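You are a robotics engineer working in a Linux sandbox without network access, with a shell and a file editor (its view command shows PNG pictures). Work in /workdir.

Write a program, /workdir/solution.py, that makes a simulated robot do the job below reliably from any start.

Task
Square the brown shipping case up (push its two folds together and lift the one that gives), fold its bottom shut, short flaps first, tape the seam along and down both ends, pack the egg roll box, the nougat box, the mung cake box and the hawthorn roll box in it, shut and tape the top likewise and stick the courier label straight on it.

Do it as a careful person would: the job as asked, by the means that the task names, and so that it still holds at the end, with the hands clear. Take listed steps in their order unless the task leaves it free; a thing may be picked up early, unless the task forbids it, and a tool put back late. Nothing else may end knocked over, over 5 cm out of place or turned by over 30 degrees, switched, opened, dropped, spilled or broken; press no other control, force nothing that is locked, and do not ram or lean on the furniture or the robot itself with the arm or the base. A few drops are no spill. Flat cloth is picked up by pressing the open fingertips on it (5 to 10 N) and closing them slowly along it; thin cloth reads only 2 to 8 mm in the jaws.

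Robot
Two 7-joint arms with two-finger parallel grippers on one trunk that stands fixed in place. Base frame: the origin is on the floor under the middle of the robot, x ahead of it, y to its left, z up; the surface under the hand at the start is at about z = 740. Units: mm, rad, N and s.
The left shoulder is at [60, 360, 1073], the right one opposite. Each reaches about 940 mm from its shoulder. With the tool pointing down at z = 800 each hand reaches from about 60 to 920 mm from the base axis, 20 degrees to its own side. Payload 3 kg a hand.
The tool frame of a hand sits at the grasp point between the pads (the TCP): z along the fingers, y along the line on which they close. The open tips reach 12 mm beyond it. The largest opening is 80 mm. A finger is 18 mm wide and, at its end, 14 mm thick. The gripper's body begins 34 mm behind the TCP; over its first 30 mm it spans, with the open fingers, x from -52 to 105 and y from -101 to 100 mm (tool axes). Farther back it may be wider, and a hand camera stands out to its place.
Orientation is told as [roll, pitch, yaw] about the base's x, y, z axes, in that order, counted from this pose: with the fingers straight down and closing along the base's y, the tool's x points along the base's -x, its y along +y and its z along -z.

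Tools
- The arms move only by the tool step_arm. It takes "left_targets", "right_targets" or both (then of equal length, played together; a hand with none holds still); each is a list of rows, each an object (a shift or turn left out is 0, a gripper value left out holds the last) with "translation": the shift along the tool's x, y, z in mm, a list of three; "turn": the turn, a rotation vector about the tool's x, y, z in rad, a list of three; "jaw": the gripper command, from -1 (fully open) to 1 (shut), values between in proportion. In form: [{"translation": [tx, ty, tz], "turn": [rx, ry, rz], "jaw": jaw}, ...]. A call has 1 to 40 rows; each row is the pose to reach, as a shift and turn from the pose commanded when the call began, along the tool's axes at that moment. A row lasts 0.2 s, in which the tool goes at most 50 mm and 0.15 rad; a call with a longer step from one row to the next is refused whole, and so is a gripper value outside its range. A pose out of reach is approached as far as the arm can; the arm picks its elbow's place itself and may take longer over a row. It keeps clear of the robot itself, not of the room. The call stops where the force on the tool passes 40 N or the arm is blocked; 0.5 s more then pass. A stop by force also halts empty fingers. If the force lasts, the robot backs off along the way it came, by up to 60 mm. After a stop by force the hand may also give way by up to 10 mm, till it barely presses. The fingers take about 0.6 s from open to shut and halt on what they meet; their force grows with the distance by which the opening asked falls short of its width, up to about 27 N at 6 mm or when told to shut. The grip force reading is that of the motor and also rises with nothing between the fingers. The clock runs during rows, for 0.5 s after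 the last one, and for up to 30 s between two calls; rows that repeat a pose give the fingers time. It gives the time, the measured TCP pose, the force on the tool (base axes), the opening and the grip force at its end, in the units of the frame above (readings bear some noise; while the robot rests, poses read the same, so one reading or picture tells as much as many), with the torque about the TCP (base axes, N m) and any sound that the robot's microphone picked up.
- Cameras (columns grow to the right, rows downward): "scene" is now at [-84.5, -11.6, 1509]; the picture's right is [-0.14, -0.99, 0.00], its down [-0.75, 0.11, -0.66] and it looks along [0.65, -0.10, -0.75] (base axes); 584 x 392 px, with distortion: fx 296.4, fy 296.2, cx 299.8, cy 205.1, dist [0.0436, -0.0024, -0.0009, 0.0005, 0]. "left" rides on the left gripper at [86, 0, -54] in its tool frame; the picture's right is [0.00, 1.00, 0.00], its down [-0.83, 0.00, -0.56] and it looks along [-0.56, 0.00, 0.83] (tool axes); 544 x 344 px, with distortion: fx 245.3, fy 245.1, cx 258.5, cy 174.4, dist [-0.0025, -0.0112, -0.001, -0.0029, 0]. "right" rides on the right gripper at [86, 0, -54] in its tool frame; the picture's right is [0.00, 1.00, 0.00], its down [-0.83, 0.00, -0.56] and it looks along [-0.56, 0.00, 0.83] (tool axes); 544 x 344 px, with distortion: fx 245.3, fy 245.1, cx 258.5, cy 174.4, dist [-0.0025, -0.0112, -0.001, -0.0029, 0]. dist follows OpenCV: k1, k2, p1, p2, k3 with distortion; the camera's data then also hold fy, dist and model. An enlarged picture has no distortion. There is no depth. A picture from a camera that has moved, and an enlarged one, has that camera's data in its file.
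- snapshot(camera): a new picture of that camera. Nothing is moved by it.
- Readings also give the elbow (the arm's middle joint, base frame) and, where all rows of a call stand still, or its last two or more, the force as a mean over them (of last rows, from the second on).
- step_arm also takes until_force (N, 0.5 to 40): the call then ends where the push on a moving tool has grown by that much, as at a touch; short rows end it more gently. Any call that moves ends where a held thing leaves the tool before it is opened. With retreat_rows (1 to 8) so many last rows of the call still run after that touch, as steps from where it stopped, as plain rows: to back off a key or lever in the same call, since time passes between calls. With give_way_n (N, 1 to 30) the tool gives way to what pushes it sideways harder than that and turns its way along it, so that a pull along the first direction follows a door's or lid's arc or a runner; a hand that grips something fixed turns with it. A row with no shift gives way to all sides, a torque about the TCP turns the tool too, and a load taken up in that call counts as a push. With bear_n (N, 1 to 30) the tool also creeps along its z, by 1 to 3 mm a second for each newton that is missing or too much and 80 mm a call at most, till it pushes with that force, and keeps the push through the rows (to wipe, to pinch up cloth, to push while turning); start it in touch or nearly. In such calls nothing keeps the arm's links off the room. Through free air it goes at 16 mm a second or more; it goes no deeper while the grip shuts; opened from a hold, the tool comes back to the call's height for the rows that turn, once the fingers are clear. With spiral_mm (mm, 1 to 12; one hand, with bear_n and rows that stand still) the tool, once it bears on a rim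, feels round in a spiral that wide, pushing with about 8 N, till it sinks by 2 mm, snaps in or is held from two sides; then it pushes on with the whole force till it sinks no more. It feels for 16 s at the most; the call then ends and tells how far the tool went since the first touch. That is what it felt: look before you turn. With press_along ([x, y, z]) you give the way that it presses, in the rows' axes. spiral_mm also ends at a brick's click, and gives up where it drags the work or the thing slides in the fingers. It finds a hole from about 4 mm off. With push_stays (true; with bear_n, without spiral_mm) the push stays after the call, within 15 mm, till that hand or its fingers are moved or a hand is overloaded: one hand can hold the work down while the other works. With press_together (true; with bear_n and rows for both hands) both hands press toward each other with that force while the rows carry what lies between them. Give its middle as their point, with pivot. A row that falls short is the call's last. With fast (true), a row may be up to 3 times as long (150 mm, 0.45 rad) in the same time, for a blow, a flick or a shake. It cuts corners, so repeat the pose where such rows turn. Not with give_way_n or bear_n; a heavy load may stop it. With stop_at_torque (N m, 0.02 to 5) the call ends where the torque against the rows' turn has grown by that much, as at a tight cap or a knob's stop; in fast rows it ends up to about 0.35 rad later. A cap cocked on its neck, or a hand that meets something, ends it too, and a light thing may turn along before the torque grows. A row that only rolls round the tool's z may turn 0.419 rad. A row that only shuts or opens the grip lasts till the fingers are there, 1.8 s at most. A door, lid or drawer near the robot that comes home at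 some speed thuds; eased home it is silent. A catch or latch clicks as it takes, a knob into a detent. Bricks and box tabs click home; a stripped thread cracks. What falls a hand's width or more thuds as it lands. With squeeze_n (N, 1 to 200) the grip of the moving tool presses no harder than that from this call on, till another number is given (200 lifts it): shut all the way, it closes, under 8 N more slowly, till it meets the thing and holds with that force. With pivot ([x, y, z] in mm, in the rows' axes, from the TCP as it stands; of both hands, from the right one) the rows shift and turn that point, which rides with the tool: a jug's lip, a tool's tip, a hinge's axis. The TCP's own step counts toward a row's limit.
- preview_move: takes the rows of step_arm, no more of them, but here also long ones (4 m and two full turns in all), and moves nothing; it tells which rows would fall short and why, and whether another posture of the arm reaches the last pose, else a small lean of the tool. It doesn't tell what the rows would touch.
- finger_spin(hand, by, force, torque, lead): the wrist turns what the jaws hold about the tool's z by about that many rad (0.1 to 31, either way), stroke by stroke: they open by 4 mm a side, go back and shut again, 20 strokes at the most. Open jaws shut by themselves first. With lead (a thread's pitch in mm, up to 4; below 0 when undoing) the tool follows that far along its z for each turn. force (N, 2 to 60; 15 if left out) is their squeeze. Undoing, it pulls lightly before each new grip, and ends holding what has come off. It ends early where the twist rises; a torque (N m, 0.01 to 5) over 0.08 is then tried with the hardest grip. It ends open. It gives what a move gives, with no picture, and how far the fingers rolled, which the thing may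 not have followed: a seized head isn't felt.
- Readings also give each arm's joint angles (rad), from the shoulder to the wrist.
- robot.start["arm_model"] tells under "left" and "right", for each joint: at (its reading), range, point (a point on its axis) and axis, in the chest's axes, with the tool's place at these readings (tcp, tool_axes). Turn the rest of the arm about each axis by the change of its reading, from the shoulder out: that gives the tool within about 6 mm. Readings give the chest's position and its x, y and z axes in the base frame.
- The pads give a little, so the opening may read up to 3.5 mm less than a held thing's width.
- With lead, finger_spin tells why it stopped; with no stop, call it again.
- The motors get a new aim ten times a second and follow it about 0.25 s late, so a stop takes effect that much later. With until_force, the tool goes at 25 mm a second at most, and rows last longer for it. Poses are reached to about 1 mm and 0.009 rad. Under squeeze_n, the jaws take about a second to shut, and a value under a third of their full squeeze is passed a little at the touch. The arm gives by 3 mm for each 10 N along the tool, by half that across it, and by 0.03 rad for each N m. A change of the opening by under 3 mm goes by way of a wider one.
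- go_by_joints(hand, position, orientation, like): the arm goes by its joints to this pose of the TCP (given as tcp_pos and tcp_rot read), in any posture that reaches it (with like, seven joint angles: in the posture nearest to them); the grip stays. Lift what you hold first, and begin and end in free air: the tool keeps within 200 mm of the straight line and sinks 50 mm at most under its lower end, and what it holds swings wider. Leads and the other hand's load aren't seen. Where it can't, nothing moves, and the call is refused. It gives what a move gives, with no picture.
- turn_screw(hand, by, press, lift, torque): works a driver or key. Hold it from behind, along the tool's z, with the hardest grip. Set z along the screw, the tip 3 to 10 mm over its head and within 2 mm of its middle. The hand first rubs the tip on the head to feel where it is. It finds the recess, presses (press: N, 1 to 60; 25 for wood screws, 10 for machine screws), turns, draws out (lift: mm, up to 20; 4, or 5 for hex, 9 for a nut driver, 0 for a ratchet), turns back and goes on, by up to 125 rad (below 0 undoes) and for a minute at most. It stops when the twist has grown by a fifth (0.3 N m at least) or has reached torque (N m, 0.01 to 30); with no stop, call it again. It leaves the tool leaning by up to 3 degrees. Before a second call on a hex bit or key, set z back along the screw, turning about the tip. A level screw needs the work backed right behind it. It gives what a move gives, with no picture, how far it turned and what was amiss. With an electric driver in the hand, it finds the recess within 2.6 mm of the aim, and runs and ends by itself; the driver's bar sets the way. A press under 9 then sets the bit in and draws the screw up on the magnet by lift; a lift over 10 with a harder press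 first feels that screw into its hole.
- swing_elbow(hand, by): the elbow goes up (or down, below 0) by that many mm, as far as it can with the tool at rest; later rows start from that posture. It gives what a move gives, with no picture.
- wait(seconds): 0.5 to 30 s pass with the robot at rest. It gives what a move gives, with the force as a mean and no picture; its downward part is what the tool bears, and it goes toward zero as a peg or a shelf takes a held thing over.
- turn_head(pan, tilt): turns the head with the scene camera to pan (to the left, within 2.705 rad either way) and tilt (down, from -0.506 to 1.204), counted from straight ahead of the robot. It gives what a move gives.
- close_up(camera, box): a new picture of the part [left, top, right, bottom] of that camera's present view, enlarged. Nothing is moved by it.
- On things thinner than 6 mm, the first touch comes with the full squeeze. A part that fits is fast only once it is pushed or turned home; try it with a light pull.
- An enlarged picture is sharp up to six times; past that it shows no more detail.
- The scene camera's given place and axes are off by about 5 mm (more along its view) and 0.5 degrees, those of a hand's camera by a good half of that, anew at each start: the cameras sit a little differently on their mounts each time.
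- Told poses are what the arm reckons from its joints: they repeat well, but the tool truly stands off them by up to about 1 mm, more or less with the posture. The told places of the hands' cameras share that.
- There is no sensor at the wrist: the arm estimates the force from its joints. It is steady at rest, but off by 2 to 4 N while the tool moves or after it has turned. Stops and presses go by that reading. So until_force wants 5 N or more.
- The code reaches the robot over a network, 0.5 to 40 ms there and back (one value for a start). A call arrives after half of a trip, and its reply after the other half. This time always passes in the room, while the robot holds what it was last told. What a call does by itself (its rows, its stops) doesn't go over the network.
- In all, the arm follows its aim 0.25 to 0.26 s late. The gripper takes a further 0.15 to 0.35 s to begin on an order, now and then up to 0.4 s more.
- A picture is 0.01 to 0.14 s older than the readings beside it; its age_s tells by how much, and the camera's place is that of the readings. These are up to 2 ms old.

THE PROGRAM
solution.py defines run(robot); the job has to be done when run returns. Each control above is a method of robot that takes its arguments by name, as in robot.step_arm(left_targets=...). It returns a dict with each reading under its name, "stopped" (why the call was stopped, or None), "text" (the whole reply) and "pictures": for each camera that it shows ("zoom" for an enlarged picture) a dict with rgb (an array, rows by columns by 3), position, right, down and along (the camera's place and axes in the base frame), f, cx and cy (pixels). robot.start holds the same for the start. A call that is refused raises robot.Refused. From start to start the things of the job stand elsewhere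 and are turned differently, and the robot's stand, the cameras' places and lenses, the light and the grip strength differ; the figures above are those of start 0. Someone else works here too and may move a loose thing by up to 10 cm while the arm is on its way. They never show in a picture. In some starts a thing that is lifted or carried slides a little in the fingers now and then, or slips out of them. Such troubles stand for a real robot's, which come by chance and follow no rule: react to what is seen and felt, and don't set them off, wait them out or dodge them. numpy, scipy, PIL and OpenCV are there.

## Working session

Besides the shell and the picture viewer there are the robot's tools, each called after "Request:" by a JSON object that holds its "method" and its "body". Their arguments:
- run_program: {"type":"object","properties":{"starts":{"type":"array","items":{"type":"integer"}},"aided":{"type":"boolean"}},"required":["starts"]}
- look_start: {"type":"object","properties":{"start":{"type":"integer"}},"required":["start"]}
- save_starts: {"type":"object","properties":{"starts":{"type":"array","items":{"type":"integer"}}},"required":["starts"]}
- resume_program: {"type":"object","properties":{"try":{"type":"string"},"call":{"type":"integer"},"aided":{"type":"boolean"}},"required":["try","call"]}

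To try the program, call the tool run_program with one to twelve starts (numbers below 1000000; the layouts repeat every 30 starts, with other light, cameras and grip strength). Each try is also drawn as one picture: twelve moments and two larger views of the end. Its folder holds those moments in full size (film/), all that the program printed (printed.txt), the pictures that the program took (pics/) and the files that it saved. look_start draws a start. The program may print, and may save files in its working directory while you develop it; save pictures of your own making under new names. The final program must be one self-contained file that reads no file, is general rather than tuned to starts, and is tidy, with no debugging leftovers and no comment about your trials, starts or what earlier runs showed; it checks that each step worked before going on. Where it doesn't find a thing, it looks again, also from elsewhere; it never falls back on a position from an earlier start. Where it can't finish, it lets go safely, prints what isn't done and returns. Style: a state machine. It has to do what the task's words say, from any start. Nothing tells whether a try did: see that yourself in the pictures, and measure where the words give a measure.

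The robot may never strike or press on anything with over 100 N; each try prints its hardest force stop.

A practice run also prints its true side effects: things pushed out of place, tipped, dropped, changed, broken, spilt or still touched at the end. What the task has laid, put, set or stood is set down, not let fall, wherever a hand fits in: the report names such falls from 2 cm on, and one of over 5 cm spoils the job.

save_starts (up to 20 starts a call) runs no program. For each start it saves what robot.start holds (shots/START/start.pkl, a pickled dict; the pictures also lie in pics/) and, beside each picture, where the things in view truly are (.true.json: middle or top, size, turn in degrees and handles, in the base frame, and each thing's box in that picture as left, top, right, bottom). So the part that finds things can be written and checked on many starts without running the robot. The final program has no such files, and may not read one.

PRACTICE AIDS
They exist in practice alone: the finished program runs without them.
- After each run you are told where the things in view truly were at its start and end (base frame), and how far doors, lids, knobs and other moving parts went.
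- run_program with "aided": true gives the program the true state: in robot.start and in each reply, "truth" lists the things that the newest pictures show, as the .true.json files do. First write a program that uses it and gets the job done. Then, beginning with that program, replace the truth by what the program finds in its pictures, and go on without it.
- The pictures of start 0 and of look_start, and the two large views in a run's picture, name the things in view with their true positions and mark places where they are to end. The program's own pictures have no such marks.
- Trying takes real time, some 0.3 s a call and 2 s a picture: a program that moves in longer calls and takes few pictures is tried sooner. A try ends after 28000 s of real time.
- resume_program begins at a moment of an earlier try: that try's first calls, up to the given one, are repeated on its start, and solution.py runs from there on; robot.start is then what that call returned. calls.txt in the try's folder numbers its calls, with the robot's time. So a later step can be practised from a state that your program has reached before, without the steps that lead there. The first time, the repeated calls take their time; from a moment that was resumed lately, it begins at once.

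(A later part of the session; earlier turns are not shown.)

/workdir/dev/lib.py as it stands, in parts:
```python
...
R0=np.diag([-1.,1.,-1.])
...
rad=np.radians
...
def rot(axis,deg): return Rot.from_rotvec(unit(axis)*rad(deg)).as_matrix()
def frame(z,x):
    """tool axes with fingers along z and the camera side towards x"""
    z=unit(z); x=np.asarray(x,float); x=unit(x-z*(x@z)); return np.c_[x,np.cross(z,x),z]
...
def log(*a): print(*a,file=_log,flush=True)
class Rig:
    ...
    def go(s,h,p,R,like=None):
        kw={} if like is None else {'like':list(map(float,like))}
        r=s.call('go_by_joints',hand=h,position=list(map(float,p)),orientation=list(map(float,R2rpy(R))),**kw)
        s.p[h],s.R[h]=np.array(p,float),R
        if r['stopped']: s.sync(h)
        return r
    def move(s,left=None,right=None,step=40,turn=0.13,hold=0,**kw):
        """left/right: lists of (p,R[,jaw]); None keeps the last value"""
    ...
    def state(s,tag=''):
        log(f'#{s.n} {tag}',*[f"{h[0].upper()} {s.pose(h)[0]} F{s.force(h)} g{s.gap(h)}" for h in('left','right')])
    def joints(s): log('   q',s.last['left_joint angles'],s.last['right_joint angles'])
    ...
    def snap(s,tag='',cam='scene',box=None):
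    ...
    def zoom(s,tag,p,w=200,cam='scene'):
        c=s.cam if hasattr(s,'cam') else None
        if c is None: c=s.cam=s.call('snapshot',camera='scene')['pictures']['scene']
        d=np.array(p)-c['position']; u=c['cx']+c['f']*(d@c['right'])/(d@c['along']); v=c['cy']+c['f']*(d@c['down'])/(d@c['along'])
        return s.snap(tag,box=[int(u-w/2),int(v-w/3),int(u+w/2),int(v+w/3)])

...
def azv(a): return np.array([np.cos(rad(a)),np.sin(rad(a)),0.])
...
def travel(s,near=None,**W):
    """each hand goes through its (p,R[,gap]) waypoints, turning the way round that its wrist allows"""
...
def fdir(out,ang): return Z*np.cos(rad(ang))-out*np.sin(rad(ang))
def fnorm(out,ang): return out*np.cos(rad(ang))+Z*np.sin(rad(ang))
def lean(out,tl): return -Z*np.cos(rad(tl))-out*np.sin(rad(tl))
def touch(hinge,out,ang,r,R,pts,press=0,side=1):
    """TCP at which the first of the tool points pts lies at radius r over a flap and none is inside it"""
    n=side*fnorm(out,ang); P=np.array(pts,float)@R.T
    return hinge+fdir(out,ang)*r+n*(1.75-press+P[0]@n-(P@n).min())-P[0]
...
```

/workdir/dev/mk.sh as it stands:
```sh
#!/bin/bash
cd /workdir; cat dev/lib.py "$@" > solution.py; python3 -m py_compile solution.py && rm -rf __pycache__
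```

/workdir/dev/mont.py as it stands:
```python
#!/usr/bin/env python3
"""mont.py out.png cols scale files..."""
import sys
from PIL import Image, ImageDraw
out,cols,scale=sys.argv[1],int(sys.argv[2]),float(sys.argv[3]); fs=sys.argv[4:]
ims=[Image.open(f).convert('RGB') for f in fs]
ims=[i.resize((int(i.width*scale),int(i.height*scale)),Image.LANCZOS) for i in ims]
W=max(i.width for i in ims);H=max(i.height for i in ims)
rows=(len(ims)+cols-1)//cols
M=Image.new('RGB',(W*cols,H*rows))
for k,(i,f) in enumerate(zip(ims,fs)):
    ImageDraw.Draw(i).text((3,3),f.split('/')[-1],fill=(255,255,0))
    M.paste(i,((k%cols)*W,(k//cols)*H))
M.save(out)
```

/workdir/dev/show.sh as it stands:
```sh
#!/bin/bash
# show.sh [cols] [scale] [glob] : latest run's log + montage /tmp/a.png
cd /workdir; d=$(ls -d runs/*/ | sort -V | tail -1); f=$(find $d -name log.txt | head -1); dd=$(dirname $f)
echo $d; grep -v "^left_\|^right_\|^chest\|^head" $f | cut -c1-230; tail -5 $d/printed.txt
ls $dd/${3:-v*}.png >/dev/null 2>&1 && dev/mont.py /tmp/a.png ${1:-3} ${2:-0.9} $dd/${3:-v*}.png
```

View /tmp/a.png

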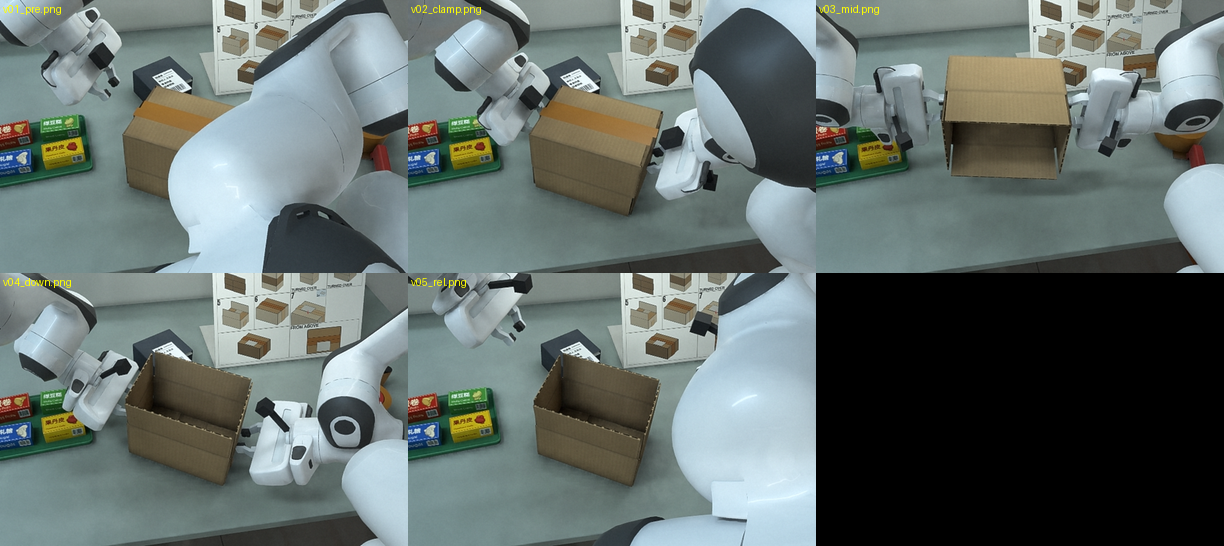

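```bash
cd /workdir
cat > dev/e15.py <<'E'
def run(robot):
    g=Rig(robot); V=[470,-200,850]
    a=azv(-121); b=np.cross(Z,a); H=np.array([469.,-165.5,843.7])
    S={'left':-1,'right':1}
    def flare(s,ang,press=0,up=0):
        out=s*b; R=frame(lean(out,12),out)
        return touch(H+out*77,out,ang,52,R,[[8,0,12],[-8,0,12]],press,-1)+up*Z,R,40
    g.move(right=[(g.p['right']+150*b,None)])
    g.travel(**{h:[(H+s*b*170+200*Z,flare(s,0)[1],40),flare(s,0,-10,70)] for h,s in S.items()}); g.joints()
    g.move(**{h:[flare(s,0,-10)]+[flare(s,-t) for t in range(0,91,10)] for h,s in S.items()},step=12,hold=2); g.zoom('out90',V,300)
    g.move(**{h:[flare(s,-t) for t in(70,50,35)]+[flare(s,-35,0,90)] for h,s in S.items()},step=15)
    def short(s,ang,press=0,up=0,r=50,side=1):
        R=frame(lean(s*a,16),s*b); k=np.sign(R[:,1]@(-s*a))
        return touch(H+s*a*112-4*Z,s*a,ang,r,R,[[0,k*54,12],[0,k*40,12]][::side],press,side)+up*Z,R,80
    g.travel(**{h:[(H+s*b*110+s*a*100+150*Z,None),short(s,0,-10,60,side=-1)] for h,s in S.items()}); g.joints(); g.zoom('ready',V,300)
    g.move(**{h:[short(s,0,-10,side=-1)]+[short(s,-t,side=-1) for t in range(0,61,10)] for h,s in S.items()},step=10,hold=2); g.zoom('out60',V,300); g.joints()
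    g.move(**{h:[short(s,-t,side=-1) for t in(40,20,10)]+[short(s,-10,0,60,side=-1)] for h,s in S.items()},step=15)
    g.travel(right=[(g.p['right']+120*b+30*Z,None),([560,-450,1050],R0)],left=[(g.p['left']+50*Z,None),([520,150,1030],R0)]); g.joints(); g.zoom('rest',V,300)
E
dev/mk.sh dev/e15.py; tail -1 runs/038_start0/calls.txt
```

```text
146 296.0 s close_up
```

Request:
{"method": "resume_program", "body": {"try": "038_start0", "call": 146, "aided": true}}

```text
start 0: the program ran to its end; ended at 329 s after 14 calls; force stops 0; side effects: none; picture: runs/039_start0/film.png
truly, at the start (base frame, mm): brown shipping case middle [445.0, -214.0, 742.0], turned -74.0 degrees; egg roll box middle [613.0, 237.0, 767.0], turned -82.0 degrees; brown shipping case inside top [402.0, -226.0, 818.0], turned -74.0 degrees; nougat box middle [530.0, 229.0, 763.0], turned -87.0 degrees; mung cake box middle [624.0, 119.0, 765.0], turned -88.0 degrees; hawthorn roll box middle [541.0, 111.0, 766.0], turned -83.0 degrees; courier label middle [695.0, -169.0, 815.0], turned -65.0 degrees; brown shipping case back wall middle [485.0, -358.0, 751.0], turned to 178.0 degrees (shut 90.0, open 0.0); brown shipping case back top flap middle [571.0, -334.0, 751.0], turned to 0.0 degrees (shut 90.0, open 0.0); brown shipping case back bottom flap middle [399.0, -382.0, 751.0], turned to 0.0 degrees (shut 90.0, open 0.0); green order tray middle [577.0, 174.0, 746.0], turned -175.0 degrees; brown shipping case front top flap middle [530.0, -190.0, 742.0], turned to 0.0 degrees (shut 90.0, open 0.0); brown shipping case left wall middle [435.0, -180.0, 748.0], turned to 2.0 degrees (shut 90.0, open 0.0); brown shipping case front bottom flap middle [359.0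, -237.0, 742.0], turned to 0.0 degrees (shut 90.0, open 0.0); brown shipping case left top flap middle [517.0, -157.0, 748.0], turned to 0.0 degrees (shut 90.0, open 0.0); brown shipping case left bottom flap middle [354.0, -202.0, 748.0], turned to 0.0 degrees (shut 90.0, open 0.0)
truly, at the end (base frame, mm): brown shipping case middle [537.0, -206.0, 792.0], turned -121.0 degrees; egg roll box middle [613.0, 237.0, 767.0], turned -82.0 degrees; brown shipping case inside top [472.0, -166.0, 748.0], turned -121.0 degrees; nougat box middle [530.0, 229.0, 763.0], turned -87.0 degrees; mung cake box middle [624.0, 119.0, 765.0], turned -88.0 degrees; hawthorn roll box middle [541.0, 111.0, 766.0], turned -83.0 degrees; courier label middle [695.0, -169.0, 815.0], turned -65.0 degrees; brown shipping case left top flap middle [535.0, -61.0, 875.0], turned to -21.5 degrees (shut 90.0, open 0.0); brown shipping case right top flap middle [407.0, -274.0, 876.0], turned to -15.6 degrees (shut 90.0, open 0.0); green order tray middle [577.0, 174.0, 746.0], turned -175.0 degrees; brown shipping case front top flap middle [560.0, -220.0, 870.0], turned to -45.0 degrees (shut 90.0, open 0.0); brown shipping case left wall middle [528.0, -73.0, 792.0], turned to 87.5 degrees (shut 90.0, open 0.0); shipping case leaflet middle [805.0, -502.0, 873.0], turned -89.0 degrees; red tape gun middle [473.0, -612.0, 769.0], turned -20.0 degrees; brown shipping case back top flap middle [380.0, -118.0, 870.0], turned to -44.1 degrees (shut 90.0, open 0.0); brown shipping case right wall middle [412.0, -265.0, 792.0], turned to 87.5 degrees (shut 90.0, open 0.0)
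truly, parts that move: brown shipping case back wall turns from 90 (shut) to 0 (open) degrees: 178 at the start, 92.5 to 178 on the way, 92.5 at the end; brown shipping case back top flap turns from 90 (shut) to 0 (open) degrees: 0 at the start, -87.5 to 0 on the way, -44.1 at the end; brown shipping case back bottom flap turns from 90 (shut) to 0 (open) degrees: 0 at the start, 0 to 90.2 on the way, 90 at the end; brown shipping case front top flap turns from 90 (shut) to 0 (open) degrees: 0 at the start, -89 to 1.6 on the way, -45 at the end; brown shipping case left wall turns from 90 (shut) to 0 (open) degrees: 2 at the start, 2 to 87.5 on the way, 87.5 at the end; brown shipping case front bottom flap turns from 90 (shut) to 0 (open) degrees: 0 at the start, 0 to 90.3 on the way, 90.2 at the end; brown shipping case left top flap turns from 90 (shut) to 0 (open) degrees: 0 at the start, -48.1 to 0 on the way, -21.5 at the end; brown shipping case left bottom flap turns from 90 (shut) to 0 (open) degrees: 0 at the start, 0 to 90 on the way, 89.9 at the end
```

```bash
cd /workdir && dev/show.sh 2 0.8
```

```text
runs/039_start0/
   q [0.977, 0.209, -0.021, 2.103, -0.129, 0.644, 0.508] [-1.189, 0.323, 1.522, 2.272, -0.192, 1.0, -2.133]
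#6 out90 L [ 362.9 -101.2  861.3] F[ 3.1 -1.6  5.6] g40.5 R [ 575.3 -227.7  859.6] F[-2.  -7.3  7.9] g39.9
     case [538.0, -204.0, 792.0] -121.0 90 bBf=90 btf=-88 bw=92 fBf=90 ftf=-89 lBf=90 ltf=-0 lw=88 rtf=1 rw=88
   q [0.756, 0.374, -0.129, 1.895, 0.424, 0.901, -0.18] [-2.257, 0.716, 2.189, 2.955, -0.635, 0.578, -2.053]
#9 ready L [542.  -43.8 950.8] F[0.4 0.  0.6] g79.9 R [ 395.3 -286.2  950.2] F[-0.8 -7.8  1.7] g79.9
     case [538.0, -204.0, 792.0] -121.0 90 btf=-44 bw=92 ftf=-45 lBf=90 ltf=-0 lw=88 rBf=90 rtf=1 rw=88
  OFF left 11.0 0.005 right hand out of reach, approached as far as the arm can: row 13 (row 13: the arm would meet the robot's body; short by 10.0 mm and 0.0 rad)|left joints allow a turn about the tool's z of: [4.189, -2.618]|ri
  OFF right 19.3 0.008 right hand out of reach, approached as far as the arm can: row 13 (row 13: the arm would meet the robot's body; short by 10.0 mm and 0.0 rad)|left joints allow a turn about the tool's z of: [4.189, -2.618]|r
#11 out60 L [566.5  -3.3 875.2] F[-1.4 -3.   2.3] g79.9 R [ 374.4 -321.1  879.9] F[ 0.7 -2.8  4. ] g79.9
     case [538.0, -205.0, 792.0] -122.0 90 btf=-44 bw=92 ftf=-45 lBf=90 ltf=-48 lw=88 rBf=90 rtf=-37 rw=88
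   q [0.705, 0.494, -0.145, 1.92, 0.504, 0.791, -0.335] [-2.218, 0.524, 1.906, 3.032, -0.784, 0.311, -2.138]
   q [0.714, -0.082, -0.284, 2.276, -0.028, 0.939, 0.443] [-2.381, 0.161, 2.227, 2.238, -0.152, 1.004, -0.059]
#14 rest L [ 520.5  150.8 1029.1] F[ 0.9 -0.2  1.5] g79.9 R [ 559.3 -451.2 1049.7] F[2.2 0.1 0.1] g79.9
     case [537.0, -206.0, 792.0] -121.0 90 btf=-44 ftf=-45 ltf=-22 lw=88 rtf=-16 rw=88
```

View /tmp/a.png

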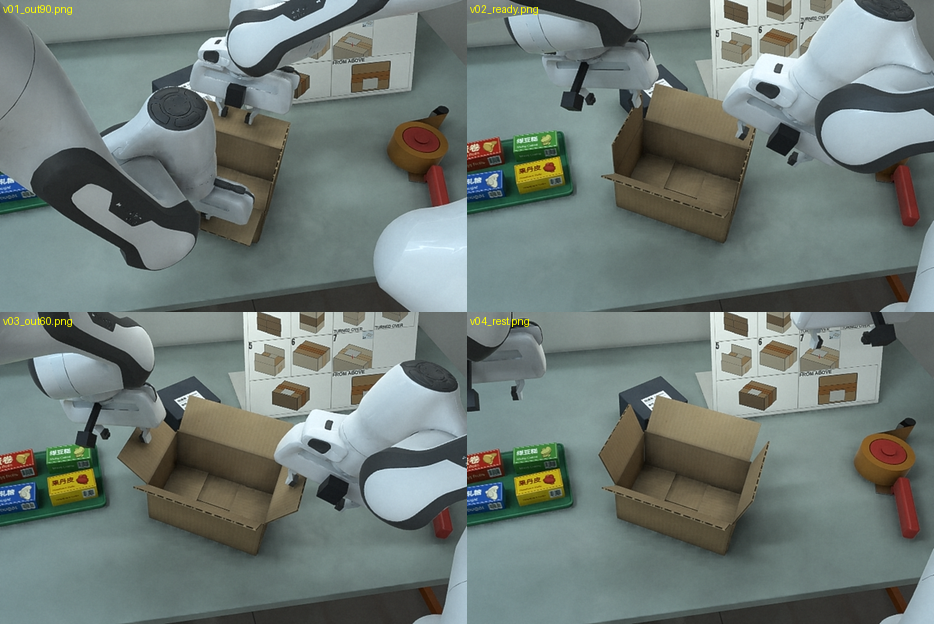

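```bash
cd /workdir
cat > dev/e16.py <<'E'
def run(robot):
    g=Rig(robot); V=[470,-200,850]
    a=azv(-121.2); b=np.cross(Z,a); H=np.array([470.,-169,747])
    T=g.snap('s')
    def mine(T):
        for n in('egg roll box','hawthorn roll box','mung cake box','nougat box'):
            if n in T: c=np.array(T[n]['centre'])-H; log('     ',n,np.array([c@a,c@b,c[2]]),T[n]['yaw'],T[n]['tilt'])
    def pitch(d,t): return frame(-Z*np.cos(rad(t))+d*np.sin(rad(t)),d*np.cos(rad(t))+Z*np.sin(rad(t)))
    for n,x,tl,base in(('egg roll box',-48,22,0),('hawthorn roll box',31,-16,0),('nougat box',-46,18,38),('mung cake box',31,-12,36)):
        t=T[n]; C=np.array(t['centre']); h=t['size'][2]; d=azv(t['yaw']+180)
        R=pitch(d,15); P=C+(h/2-2)*Z
        g.travel(left=[(P+200*Z,R,62),(P+50*Z,R)]); g.move(left=[(P,R)],step=15,hold=1); g.move(left=(P,R,0),hold=6); g.state('grip')
        g.move(left=[(P+20*Z,R),(P+200*Z,R)],step=25)
        Q=rot(-b,-tl) if False else rot(b,tl)
        up=Q@Z
        Cc=H+x*a+(base+3+h/2*np.cos(rad(tl))+24*abs(np.sin(rad(tl))))*Z; R2=Q@pitch(-b,15); P2=Cc+up*(h/2-2)
        log('tcp',(P2-H)@a,P2[2],'lean',up@a)
        g.travel(left=[(np.r_[P2[:2],1000],R2)]); g.joints()
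        g.move(left=[(P2+60*Z,R2)],step=20,hold=2); g.zoom('in',V,220)
        g.move(left=[(P2,R2)],step=6,hold=2); mine(g.zoom('low',V,220))
        g.move(left=(P2,R2,56),hold=4); g.move(left=[(P2+50*Z,R2),(np.r_[P2[:2],1000],R2)],step=12); mine(g.snap('left','left'))
E
dev/mk.sh dev/e16.py; tail -1 runs/039_start0/calls.txt
```

```text
160 329.0 s close_up
```

Request:
{"method": "resume_program", "body": {"try": "039_start0", "call": 160, "aided": true}}

```text
start 0: the program ran to its end; ended at 426 s after 50 calls; force stops 0; side effects: none; picture: runs/040_start0/film.png
truly, at the start (base frame, mm): brown shipping case middle [445.0, -214.0, 742.0], turned -74.0 degrees; egg roll box middle [613.0, 237.0, 767.0], turned -82.0 degrees; brown shipping case inside top [402.0, -226.0, 818.0], turned -74.0 degrees; nougat box middle [530.0, 229.0, 763.0], turned -87.0 degrees; mung cake box middle [624.0, 119.0, 765.0], turned -88.0 degrees; hawthorn roll box middle [541.0, 111.0, 766.0], turned -83.0 degrees; courier label middle [695.0, -169.0, 815.0], turned -65.0 degrees; brown shipping case back wall middle [485.0, -358.0, 751.0], turned to 178.0 degrees (shut 90.0, open 0.0); brown shipping case back top flap middle [571.0, -334.0, 751.0], turned to 0.0 degrees (shut 90.0, open 0.0); brown shipping case back bottom flap middle [399.0, -382.0, 751.0], turned to 0.0 degrees (shut 90.0, open 0.0); green order tray middle [577.0, 174.0, 746.0], turned -175.0 degrees; brown shipping case front top flap middle [530.0, -190.0, 742.0], turned to 0.0 degrees (shut 90.0, open 0.0); brown shipping case left wall middle [435.0, -180.0, 748.0], turned to 2.0 degrees (shut 90.0, open 0.0); brown shipping case front bottom flap middle [359.0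, -237.0, 742.0], turned to 0.0 degrees (shut 90.0, open 0.0); brown shipping case left top flap middle [517.0, -157.0, 748.0], turned to 0.0 degrees (shut 90.0, open 0.0); brown shipping case left bottom flap middle [354.0, -202.0, 748.0], turned to 0.0 degrees (shut 90.0, open 0.0)
truly, at the end (base frame, mm): brown shipping case middle [540.0, -204.0, 792.0], turned -121.0 degrees; egg roll box middle [506.0, -116.0, 766.0], turned -29.0 degrees; brown shipping case inside top [474.0, -165.0, 748.0], turned -121.0 degrees; nougat box middle [500.0, -125.0, 800.0], turned -32.0 degrees; mung cake box middle [458.0, -195.0, 800.0], turned -31.0 degrees; hawthorn roll box middle [456.0, -196.0, 765.0], turned -31.0 degrees; courier label middle [695.0, -169.0, 815.0], turned -65.0 degrees; brown shipping case right top flap middle [410.0, -273.0, 876.0], turned to -15.6 degrees (shut 90.0, open 0.0); brown shipping case back top flap middle [382.0, -118.0, 870.0], turned to -44.1 degrees (shut 90.0, open 0.0); brown shipping case front top flap middle [563.0, -218.0, 870.0], turned to -44.9 degrees (shut 90.0, open 0.0); brown shipping case left top flap middle [536.0, -59.0, 875.0], turned to -21.6 degrees (shut 90.0, open 0.0); brown shipping case back wall middle [404.0, -131.0, 792.0], turned to 92.5 degrees (shut 90.0, open 0.0); brown shipping case right wall middle [415.0, -264.0, 792.0], turned to 87.5 degrees (shut 90.0, open 0.0); brown shipping case left wall middle [529.0, -71.0, 792.0], turned to 87.5 degrees (shut 90.0, open 0.0); brown shipping case right bottom flap middle [433.0, -230.0, 746.0], turned to 89.8 degrees (shut 90.0, open 0.0); brown shipping case back bottom flap middle [437.0, -151.0, 742.0], turned to 90.0 degrees (shut 90.0, open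 0.0)
truly, parts that move: brown shipping case back wall turns from 90 (shut) to 0 (open) degrees: 178 at the start, 92.5 to 178 on the way, 92.5 at the end; brown shipping case back top flap turns from 90 (shut) to 0 (open) degrees: 0 at the start, -87.5 to 0 on the way, -44.1 at the end; brown shipping case back bottom flap turns from 90 (shut) to 0 (open) degrees: 0 at the start, 0 to 90 on the way, 90 at the end; brown shipping case front top flap turns from 90 (shut) to 0 (open) degrees: 0 at the start, -89 to 1 on the way, -44.9 at the end; brown shipping case left wall turns from 90 (shut) to 0 (open) degrees: 2 at the start, 2 to 87.5 on the way, 87.5 at the end; brown shipping case front bottom flap turns from 90 (shut) to 0 (open) degrees: 0 at the start, 0 to 90.2 on the way, 90.1 at the end; brown shipping case left top flap turns from 90 (shut) to 0 (open) degrees: 0 at the start, -48.1 to 0 on the way, -21.6 at the end; brown shipping case left bottom flap turns from 90 (shut) to 0 (open) degrees: 0 at the start, 0 to 89.9 on the way, 89.8 at the end
```

```bash
cd /workdir && rm runs/040*/v01* ; dev/show.sh 3 0.7
```

```text
runs/040_start0/
#1 s L [ 520.2  150.8 1029.5] F[ 0.6 -0.8  0.7] g79.9 R [ 559.2 -451.1 1050.1] F[ 1.9 -0.3  0.1] g79.9
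     case [537.0, -206.0, 792.0] -121.0 90 btf=-44 ftf=-45 ltf=-22 lw=88 rtf=-16 rw=88
#4 grip L [612.4 239.  784.5] F[3.4 1.2 0.2] g46.8 R [ 559.4 -451.1 1049.6] F[ 0.3 -0.7 -1.3] g79.9
tcp -41.6316879119295 792.3691770063862 lean 0.374606593415912
   q [1.08, 0.686, -0.223, 1.241, -0.119, 1.616, 0.398] [-2.377, 0.161, 2.224, 2.239, -0.154, 1.004, -0.063]
#9 in L [ 492.1 -131.9  850.9] F[ 2.1  0.  -1.3] g46.8 R [ 559.5 -451.  1049.6] F[ 1.2 -1.3 -0.3] g79.9
     case [537.0, -206.0, 792.0] -121.0 90 bBf=90 btf=-44 bw=92 fBf=90 ftf=-45 lBf=90 ltf=-22 lw=88 rBf=90
#11 low L [ 491.9 -131.5  790.6] F[ 2.3 -1.1  0.1] g46.8 R [ 559.5 -451.  1049.6] F[ 1.1 -1.1 -0.5] g79.9
     case [540.0, -204.0, 792.0] -121.0 90 bBf=90 btf=-44 bw=92 fBf=90 ftf=-45 lBf=90 ltf=-22 lw=88 rBf=90
      egg roll box [-50.4   2.2  27. ] -31.0 22
      hawthorn roll box [-276.3  -84.3   19. ] -83.0 0
      mung cake box [-326.1  -17.5   18. ] -88.0 0
      nougat box [-371.5 -154.9   16. ] -87.0 0
#14 left L [ 493.  -132.6  998.7] F[ 0.6 -0.5 -1.3] g55.7 R [ 559.5 -450.9 1049.6] F[ 2.5 -1.7 -1.2] g79.9
     case [540.0, -204.0, 792.0] -121.0 90 btf=-44 bw=92 fBf=90 ftf=-45 lBf=90 ltf=-22 lw=88 rtf=-16 rw=88
      egg roll box [-64.    3.3  19. ] -29.0 0
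      hawthorn roll box [-276.3  -84.3   19. ] -83.0 0
      mung cake box [-326.1  -17.5   18. ] -88.0 0
      nougat box [-371.5 -154.9   16. ] -87.0 0
#17 grip L [540.8 113.2 781.4] F[ 3.   1.8 -3.1] g47.7 R [ 559.6 -451.2 1049.5] F[ 1.9 -0.7 -1.7] g79.9
tcp 26.58980230692803 789.2981942015108 lean -0.27563735581699916
   q [0.953, 0.585, -0.127, 1.412, 0.412, 1.356, 0.133] [-2.372, 0.161, 2.218, 2.238, -0.154, 1.004, -0.063]
#21 in L [ 457.1 -190.3  846.9] F[ 3.4  0.8 -1.4] g47.7 R [ 559.6 -451.2 1049.5] F[ 2.1 -0.7 -0.5] g79.9
     case [540.0, -204.0, 792.0] -121.0 90 bBf=90 btf=-44 bw=92 fBf=90 ftf=-45 lBf=90 rBf=90 rtf=-16 rw=88
#23 low L [ 456.8 -189.5  787.4] F[ 2.5  0.9 -0.6] g47.7 R [ 559.6 -451.2 1049.5] F[ 1.9 -1.9 -0.7] g79.9
     case [540.0, -204.0, 792.0] -121.0 90 bBf=90 btf=-44 bw=92 fBf=90 ftf=-45 lBf=90 rBf=90 rtf=-16 rw=88
      egg roll box [-64.    3.3  19. ] -29.0 0
      hawthorn roll box [28.1  1.8 25. ] -31.0 16
      mung cake box [-326.1  -17.5   18. ] -88.0 0
      nougat box [-371.5 -154.9   16. ] -87.0 0
#26 left L [ 457.7 -191.3  997.6] F[ 2.4  0.7 -0.7] g55.7 R [ 559.6 -451.3 1049.5] F[ 2.4 -0.5 -1.3] g79.9
     case [540.0, -204.0, 792.0] -121.0 90 bBf=90 btf=-44 bw=92 fBf=90 ftf=-45 ltf=-22 lw=88 rBf=90 rtf=-16 rw=88
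      egg roll box [-64.    3.3  19. ] -29.0 0
      hawthorn roll box [31.2  2.5 18. ] -31.0 8
      mung cake box [-326.1  -17.5   18. ] -88.0 0
#29 grip L [529.3 230.6 776.5] F[ 4.5  0.5 -1. ] g47.7 R [ 559.6 -451.2 1049.5] F[ 2.  -1.  -1.2] g79.9
tcp -41.98277907312568 822.045990321263 lean 0.3090169943749474
   q [1.038, 0.66, -0.185, 1.271, -0.089, 1.583, 0.386] [-2.367, 0.162, 2.213, 2.238, -0.155, 1.004, -0.061]
#33 in L [ 492.2 -131.7  880.6] F[ 2.9 -0.6 -1.4] g47.7 R [ 559.5 -451.2 1049.7] F[ 2.  -1.2 -2.1] g79.9
     case [540.0, -204.0, 792.0] -121.0 90 bBf=90 btf=-44 bw=92 fBf=90 ftf=-45 lBf=90 ltf=-22 lw=88 rtf=-16
#35 low L [ 492.6 -131.3  820.6] F[ 1.7  0.4 -1.3] g47.7 R [ 559.5 -451.2 1049.7] F[ 2.1 -1.6 -1.8] g79.9
     case [540.0, -204.0, 792.0] -121.0 90 bBf=90 btf=-44 bw=92 fBf=90 ftf=-45 lBf=90 ltf=-22 lw=88 rBf=90
      egg roll box [-64.    3.3  19. ] -29.0 0
      hawthorn roll box [31.2  2.5 18. ] -31.0 8
      mung cake box [-326.1  -17.5   18. ] -88.0 0
      nougat box [-48.2   2.4  61. ] -31.0 18
#38 left L [ 492.7 -132.2  998.9] F[2.  1.3 0.4] g55.7 R [ 559.5 -451.2 1049.6] F[ 1.  -2.2 -0.3] g79.9
     case [540.0, -204.0, 792.0] -121.0 90 btf=-44 bw=92 fBf=90 ftf=-45 lBf=90 ltf=-22 lw=88 rtf=-16 rw=88
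      egg roll box [-64.    3.3  19. ] -29.0 0
      hawthorn roll box [31.2  2.5 18. ] -31.0 8
      mung cake box [-326.1  -17.5   18. ] -88.0 0
      nougat box [-53.2   2.9  53. ] -32.0 0
#41 grip L [623.6 122.  779.7] F[ 2.6  1.8 -1.8] g47.7 R [ 559.5 -451.2 1049.7] F[ 2.2 -1.1  0.3] g79.9
tcp 27.881324637733623 822.2906038031081 lean -0.20791169081775931
   q [0.918, 0.599, -0.061, 1.375, 0.318, 1.379, 0.202] [-2.363, 0.164, 2.21, 2.238, -0.157, 1.004, -0.059]
#45 in L [ 456.8 -191.9  880.4] F[ 1.8  1.4 -0.2] g47.7 R [ 559.5 -451.2 1049.6] F[ 2.5 -0.6 -1.5] g79.9
     case [540.0, -204.0, 792.0] -121.0 90 bBf=90 btf=-44 bw=92 fBf=90 ftf=-45 ltf=-22 rBf=90 rtf=-16 rw=88
#47 low L [ 456.4 -191.1  820.5] F[ 2.   1.7 -1.3] g47.7 R [ 559.5 -451.2 1049.7] F[ 1.1 -0.6 -1.3] g79.9
     case [540.0, -204.0, 792.0] -121.0 90 bBf=90 btf=-44 bw=92 fBf=90 ftf=-45 lBf=90 rBf=90 rtf=-16 rw=88
      egg roll box [-64.    3.3  19. ] -29.0 0
      hawthorn roll box [31.2  2.5 18. ] -31.0 8
      mung cake box [28.5  3.2 59. ] -31.0 12
      nougat box [-53.2   2.9  53. ] -32.0 0
#50 left L [ 457.2 -192.6  998.1] F[ 2.3  0.9 -0.8] g55.9 R [ 559.5 -451.2 1049.7] F[ 2.8  0.2 -2.2] g79.9
     case [540.0, -204.0, 792.0] -121.0 90 bBf=90 btf=-44 bw=92 ftf=-45 ltf=-22 lw=88 rBf=90 rtf=-16 rw=88
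      egg roll box [-64.    3.3  19. ] -29.0 0
      hawthorn roll box [30.3  2.  18. ] -31.0 8
      mung cake box [28.5  3.2 53. ] -31.0 8
      nougat box [-53.2   2.9  53. ] -32.0 0
```

View /tmp/a.png

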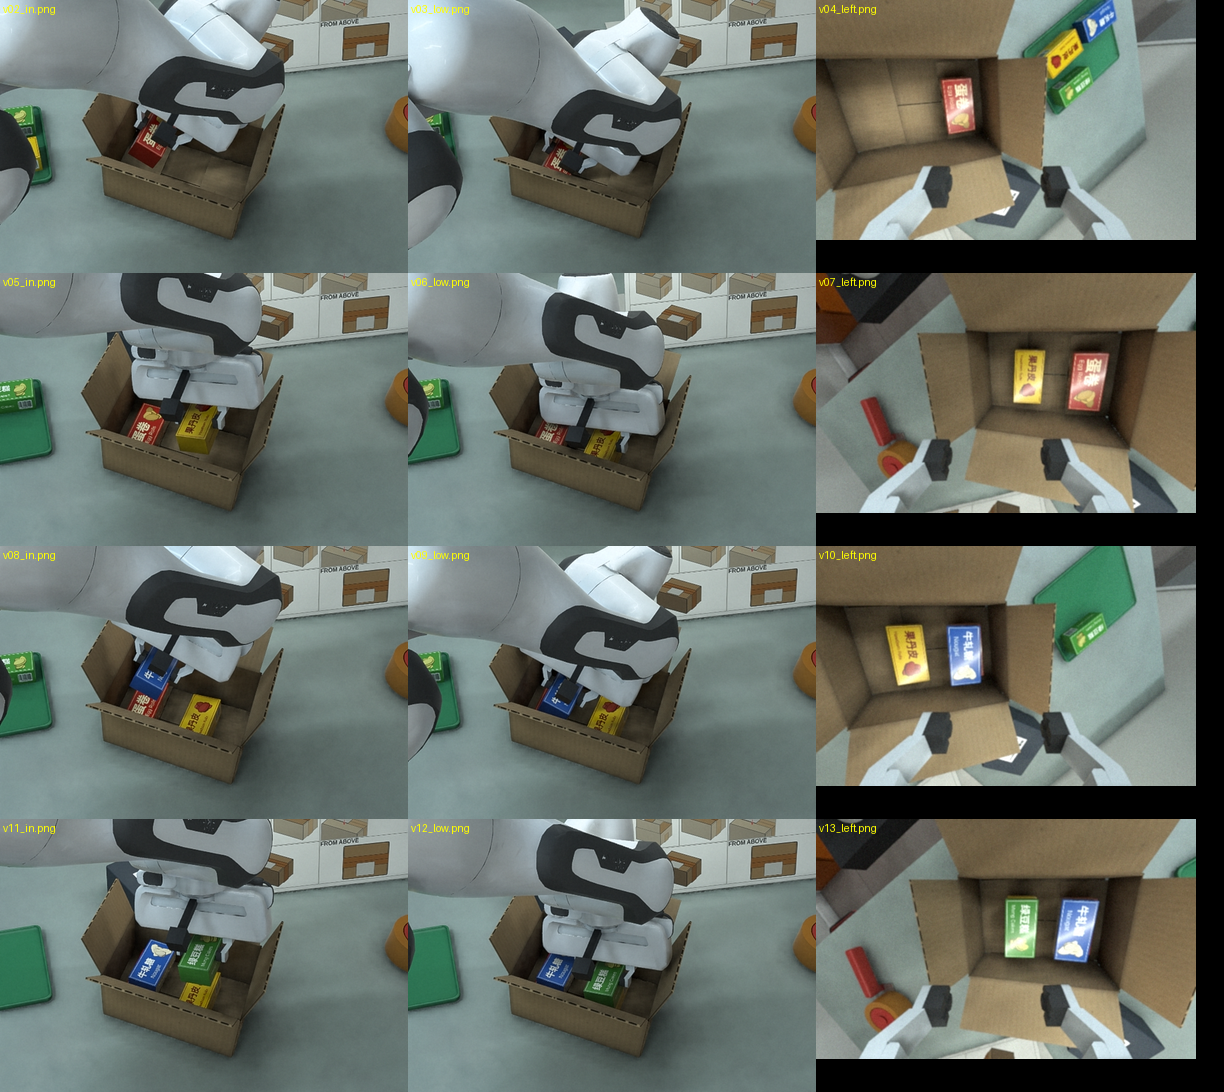

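```bash
cd /workdir
cat >> dev/lib.py <<'E'
def outline(P):
    P=np.array(P,float); return np.vstack([np.linspace(p,q,25) for p,q in zip(P,P[1:])])
def against(hinge,out,ang,r,R,prof,press=0,side=1):
    """TCP at which the profile's first point is at radius r and the profile just touches the flap"""
    d=fdir(out,ang); n=side*fnorm(out,ang); P=outline(prof)@R.T; D=P-P[0]
    on=D@d+r<=75
    return hinge+d*r+n*(1.75-press-(D@n)[on].min())-P[0]
E
cat > dev/e17.py <<'E'
def run(robot):
    g=Rig(robot); V=[470,-200,850]
    a=azv(-121.2); b=np.cross(Z,a); H=np.array([471.5,-167,843.7])
    S={'left':-1,'right':1}
    g.go('right',[560,-450,1050],R0,like=[-.1,0,0,2.2,0,1,0]); g.joints()
    def short(s,ang,press=0,up=0):
        R=frame(lean(s*a,np.interp(ang,[0,60],[0,16])),s*b); k=np.sign(R[:,1]@(-s*a)); gap=np.interp(ang,[0,60],[20,80]); y=gap/2
        prof=[[0,k*(y+13),12],[0,k*y,12],[0,k*(y+13),12],[0,k*(y+14),0],[0,k*(y+25),-34],[0,k*101,-34]]
        return against(H+s*a*112-4*Z,s*a,ang,np.interp(ang,[-20,0],[56,50]),R,prof,press)+up*Z,R,gap
    g.travel(**{h:[short(s,-25,-12,100),short(s,-25,-8)] for h,s in S.items()}); g.joints(); g.zoom('pre',V,300)
    g.move(**{h:[short(s,t) for t in(-20,-10,0,15,30)] for h,s in S.items()},step=8,hold=2); g.zoom('in30',V,300)
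    g.move(**{h:[short(s,t) for t in(45,60,75,90,100,108)] for h,s in S.items()},step=10,hold=2); g.zoom('in108',V,300); g.joints()
    g.move(**{h:[short(s,t) for t in (90,75,60,45)]+[short(s,45,0,90)] for h,s in S.items()},step=15); g.zoom('back',V,300)
    r0=-45
    def long(s,ang,press=0,up=0,gap=40):
        out=s*b; R=frame(lean(out,np.interp(ang,[0,50],[0,28])),out); r=np.interp(ang,[30,80],[63,52])
        return against(H+out*77,out,ang,r,R,[[-8,0,12],[8,0,12],[-8,0,12],[-9,0,10],[-9,0,-34],[-22,0,-34]],press)+up*Z,R,gap
    RH=frame(lean(-b,12),-b)
    hold=lambda z,gap=80:(H-38*b+(z-4+1.75)*Z-RH@[8,0,12],RH,gap)
    g.travel(right=[(g.p['right']+130*b,None),long(1,r0,-15,70)]); g.travel(left=[hold(110)])
    g.move(left=[hold(55)],right=[long(1,r0,-10)]); g.zoom('over',V,300); g.joints()
    g.move(left=[hold(40),hold(30,72),hold(18,66),hold(-4,62)],step=5,hold=2); g.zoom('held',V,300)
    for L in((r0,-30,-20,-10,0,10,20),(30,45,60,75,88)):
        g.move(right=[long(1,t) for t in L],step=8,hold=2); g.zoom(f'R{L[-1]}',V,300)
    g.move(left=[(g.p['left']-RH[:,2]*110,None),long(-1,r0,-15,70),long(-1,r0,-10)],step=25); g.joints()
    g.move(left=[long(-1,t) for t in (r0,-30,-20,-10,0,15,30,45,60,75,88)],step=8,hold=2); g.zoom('L90',V,300); g.joints()
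    g.move(**{h:[long(s,t) for t in range(90,29,-15)]+[long(s,30,0,80)] for h,s in S.items()},step=15); g.zoom('rel',V,300)
E
dev/mk.sh dev/e17.py; tail -1 runs/040_start0/calls.txt
```

```text
210 425.8 s snapshot
```

Request:
{"method": "resume_program", "body": {"try": "040_start0", "call": 210, "aided": true}}

```text
start 0: the program ran to its end; ended at 477 s after 25 calls; force stops 0; side effects: none; picture: runs/041_start0/film.png
truly, at the start (base frame, mm): brown shipping case middle [445.0, -214.0, 742.0], turned -74.0 degrees; egg roll box middle [613.0, 237.0, 767.0], turned -82.0 degrees; brown shipping case inside top [402.0, -226.0, 818.0], turned -74.0 degrees; nougat box middle [530.0, 229.0, 763.0], turned -87.0 degrees; mung cake box middle [624.0, 119.0, 765.0], turned -88.0 degrees; hawthorn roll box middle [541.0, 111.0, 766.0], turned -83.0 degrees; courier label middle [695.0, -169.0, 815.0], turned -65.0 degrees; brown shipping case back wall middle [485.0, -358.0, 751.0], turned to 178.0 degrees (shut 90.0, open 0.0); brown shipping case back top flap middle [571.0, -334.0, 751.0], turned to 0.0 degrees (shut 90.0, open 0.0); brown shipping case back bottom flap middle [399.0, -382.0, 751.0], turned to 0.0 degrees (shut 90.0, open 0.0); green order tray middle [577.0, 174.0, 746.0], turned -175.0 degrees; brown shipping case front top flap middle [530.0, -190.0, 742.0], turned to 0.0 degrees (shut 90.0, open 0.0); brown shipping case left wall middle [435.0, -180.0, 748.0], turned to 2.0 degrees (shut 90.0, open 0.0); brown shipping case front bottom flap middle [359.0, -237.0, 742.0], turned to 0.0 degrees (shut 90.0, open 0.0); brown shipping case left top flap middle [517.0, -157.0, 748.0], turned to 0.0 degrees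 (shut 90.0, open 0.0); brown shipping case left bottom flap middle [354.0, -202.0, 748.0], turned to 0.0 degrees (shut 90.0, open 0.0)
truly, at the end (base frame, mm): brown shipping case middle [544.0, -205.0, 792.0], turned -121.0 degrees; egg roll box middle [510.0, -117.0, 766.0], turned -29.0 degrees; brown shipping case inside top [478.0, -166.0, 748.0], turned -121.0 degrees; nougat box middle [504.0, -126.0, 800.0], turned -32.0 degrees; mung cake box middle [460.0, -202.0, 800.0], turned -30.0 degrees; hawthorn roll box middle [459.0, -200.0, 765.0], turned -31.0 degrees; courier label middle [695.0, -169.0, 815.0], turned -65.0 degrees; brown shipping case back top flap middle [429.0, -144.0, 873.0], turned to 37.2 degrees (shut 90.0, open 0.0); brown shipping case front top flap middle [520.0, -190.0, 868.0], turned to 48.9 degrees (shut 90.0, open 0.0); brown shipping case right top flap middle [438.0, -232.0, 840.0], turned to 88.4 degrees (shut 90.0, open 0.0); brown shipping case left top flap middle [515.0, -106.0, 840.0], turned to 88.6 degrees (shut 90.0, open 0.0); brown shipping case back wall middle [409.0, -133.0, 792.0], turned to 92.5 degrees (shut 90.0, open 0.0); brown shipping case right wall middle [420.0, -265.0, 792.0], turned to 87.5 degrees (shut 90.0, open 0.0); brown shipping case left wall middle [533.0, -72.0, 792.0], turned to 87.5 degrees (shut 90.0, open 0.0); brown shipping case front bottom flap middle [512.0, -186.0, 742.0], turned to 90.0 degrees (shut 90.0, open 0.0); brown shipping case back bottom flap middle [442.0, -152.0, 742.0], turned to 90.0 degrees (shut 90.0, open 0.0)
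truly, parts that move: brown shipping case back wall turns from 90 (shut) to 0 (open) degrees: 178 at the start, 92.5 to 178 on the way, 92.5 at the end; brown shipping case back top flap turns from 90 (shut) to 0 (open) degrees: 0 at the start, -52 to 80.5 on the way, 37.2 at the end; brown shipping case back bottom flap turns from 90 (shut) to 0 (open) degrees: 0 at the start, 0 to 90 on the way, 90 at the end; brown shipping case front top flap turns from 90 (shut) to 0 (open) degrees: 0 at the start, -45 to 86.5 on the way, 48.9 at the end; brown shipping case left wall turns from 90 (shut) to 0 (open) degrees: 2 at the start, 2 to 87.5 on the way, 87.5 at the end; brown shipping case front bottom flap turns from 90 (shut) to 0 (open) degrees: 0 at the start, 0 to 90.2 on the way, 90 at the end; brown shipping case left top flap turns from 90 (shut) to 0 (open) degrees: 0 at the start, -21.7 to 104 on the way, 88.6 at the end; brown shipping case left bottom flap turns from 90 (shut) to 0 (open) degrees: 0 at the start, 0 to 89.9 on the way, 89.8 at the end
```

```bash
cd /workdir && dev/show.sh 4 0.55
```

```text
runs/041_start0/
   q [0.906, 0.599, -0.047, 1.377, 0.307, 1.377, 0.206] [-0.209, -0.093, 0.031, 2.234, -0.002, 1.004, -0.173]
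   q [0.73, 0.522, -0.213, 1.93, 0.169, 0.703, -0.129] [0.695, -0.459, -1.054, 3.033, -0.887, 0.518, -2.093]
#4 pre L [600.4  46.4 860.3] F[2.6 0.4 0.7] g19.7 R [ 341.8 -380.6  860.5] F[-1.8 -5.6  3.6] g19.7
     case [540.0, -204.0, 792.0] -121.0 90 bw=92 lBf=90 ltf=-22 lw=88 rBf=90 rtf=-16 rw=88
#6 in30 L [538.4 -56.9 891.6] F[3.3 3.3 3.1] g49.8 R [ 404.3 -277.   892.4] F[-3.6 -9.   7.1] g49.7
     case [541.0, -202.0, 792.0] -120.0 90 btf=-44 bw=92 ftf=-45 lBf=90 ltf=30 lw=88 rBf=90 rtf=27 rw=88
#8 in108 L [532.2 -68.4 831.6] F[1.8 0.3 4.6] g79.9 R [ 411.4 -266.6  831. ] F[-3.  -6.8  8.6] g79.9
     case [540.0, -202.0, 792.0] -120.0 90 bBf=90 bw=92 fBf=90 lBf=90 ltf=104 lw=88 rBf=90 rtf=106 rw=88
   q [0.714, 0.593, -0.019, 1.888, 0.485, 0.665, -0.23] [1.965, -0.25, -1.922, 2.934, -0.246, -0.04, -2.339]
#10 back L [536.5 -60.6 969. ] F[ 0.9  0.7 -0.3] g65.0 R [ 406.9 -273.3  968.2] F[-1.8 -6.1  1.7] g65.0
     case [540.0, -202.0, 792.0] -120.0 90 btf=-44 bw=92 ftf=-45 lBf=90 ltf=54 lw=88 rBf=90 rtf=54 rw=88
#14 over L [ 443.6 -150.4  909.9] F[0.6 0.5 0.6] g79.9 R [ 596.9 -243.   882.6] F[-0.6 -5.   2.6] g39.9
     case [540.0, -202.0, 792.0] -120.0 90 bBf=90 btf=-44 bw=92 fBf=90 ftf=-45 ltf=54 lw=88 rtf=54 rw=88
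   q [1.094, 0.401, -0.162, 2.033, -0.042, 0.513, 0.44] [2.395, -0.51, -2.176, 2.192, -0.63, 0.747, -1.955]
#16 held L [ 442.7 -150.9  855.9] F[-2.1  3.8 12.7] g62.0 R [ 596.4 -243.   882.9] F[-0.5 -5.9  2.8] g39.9
     case [544.0, -205.0, 792.0] -120.0 90 bBf=90 btf=-51 bw=92 ftf=-44 ltf=89 lw=88 rBf=90 rtf=89 rw=88
#18 R20 L [ 442.4 -150.5  854.3] F[-2.8  2.2  8.4] g62.2 R [ 529.3 -201.3  913.8] F[ 0.2 -6.8  2.9] g40.0
     case [544.0, -205.0, 792.0] -120.0 90 bBf=90 btf=-52 bw=92 ftf=25 ltf=91 lw=88 rBf=90 rtf=91 rw=88
#20 R88 L [ 442.4 -150.4  854.3] F[-1.7  1.9  8.6] g62.2 R [ 503.6 -185.4  862.7] F[-1.  -3.2  9.8] g40.0
     case [544.0, -205.0, 792.0] -120.0 90 bBf=90 btf=-52 bw=92 fBf=90 ftf=86 ltf=91 lw=88 rtf=91 rw=88
   q [1.094, 0.257, -0.086, 2.279, 0.033, 0.606, 0.443] [2.246, -0.759, -1.974, 2.218, -0.396, 1.002, -2.033]
#23 L90 L [ 441.1 -149.1  865.9] F[ 2.  -1.2 10.1] g39.9 R [ 503.7 -185.7  862.3] F[-1.4 -5.8  7.1] g39.9
     case [544.0, -205.0, 792.0] -120.0 90 bBf=90 btf=80 bw=92 fBf=90 ftf=86 ltf=90 lw=88 rtf=90 rw=88
   q [1.333, 0.511, -0.428, 2.185, -0.3, 0.03, 0.759] [2.246, -0.761, -1.974, 2.218, -0.396, 1.002, -2.032]
#25 rel L [ 421.9 -137.   988.4] F[1.2 0.2 0.2] g40.0 R [ 521.3 -196.6  987.8] F[-1.6 -7.1  2.3] g39.9
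     case [544.0, -205.0, 792.0] -121.0 90 bBf=90 btf=37 bw=92 fBf=90 ftf=49 ltf=89 lw=88 rtf=88 rw=88
```

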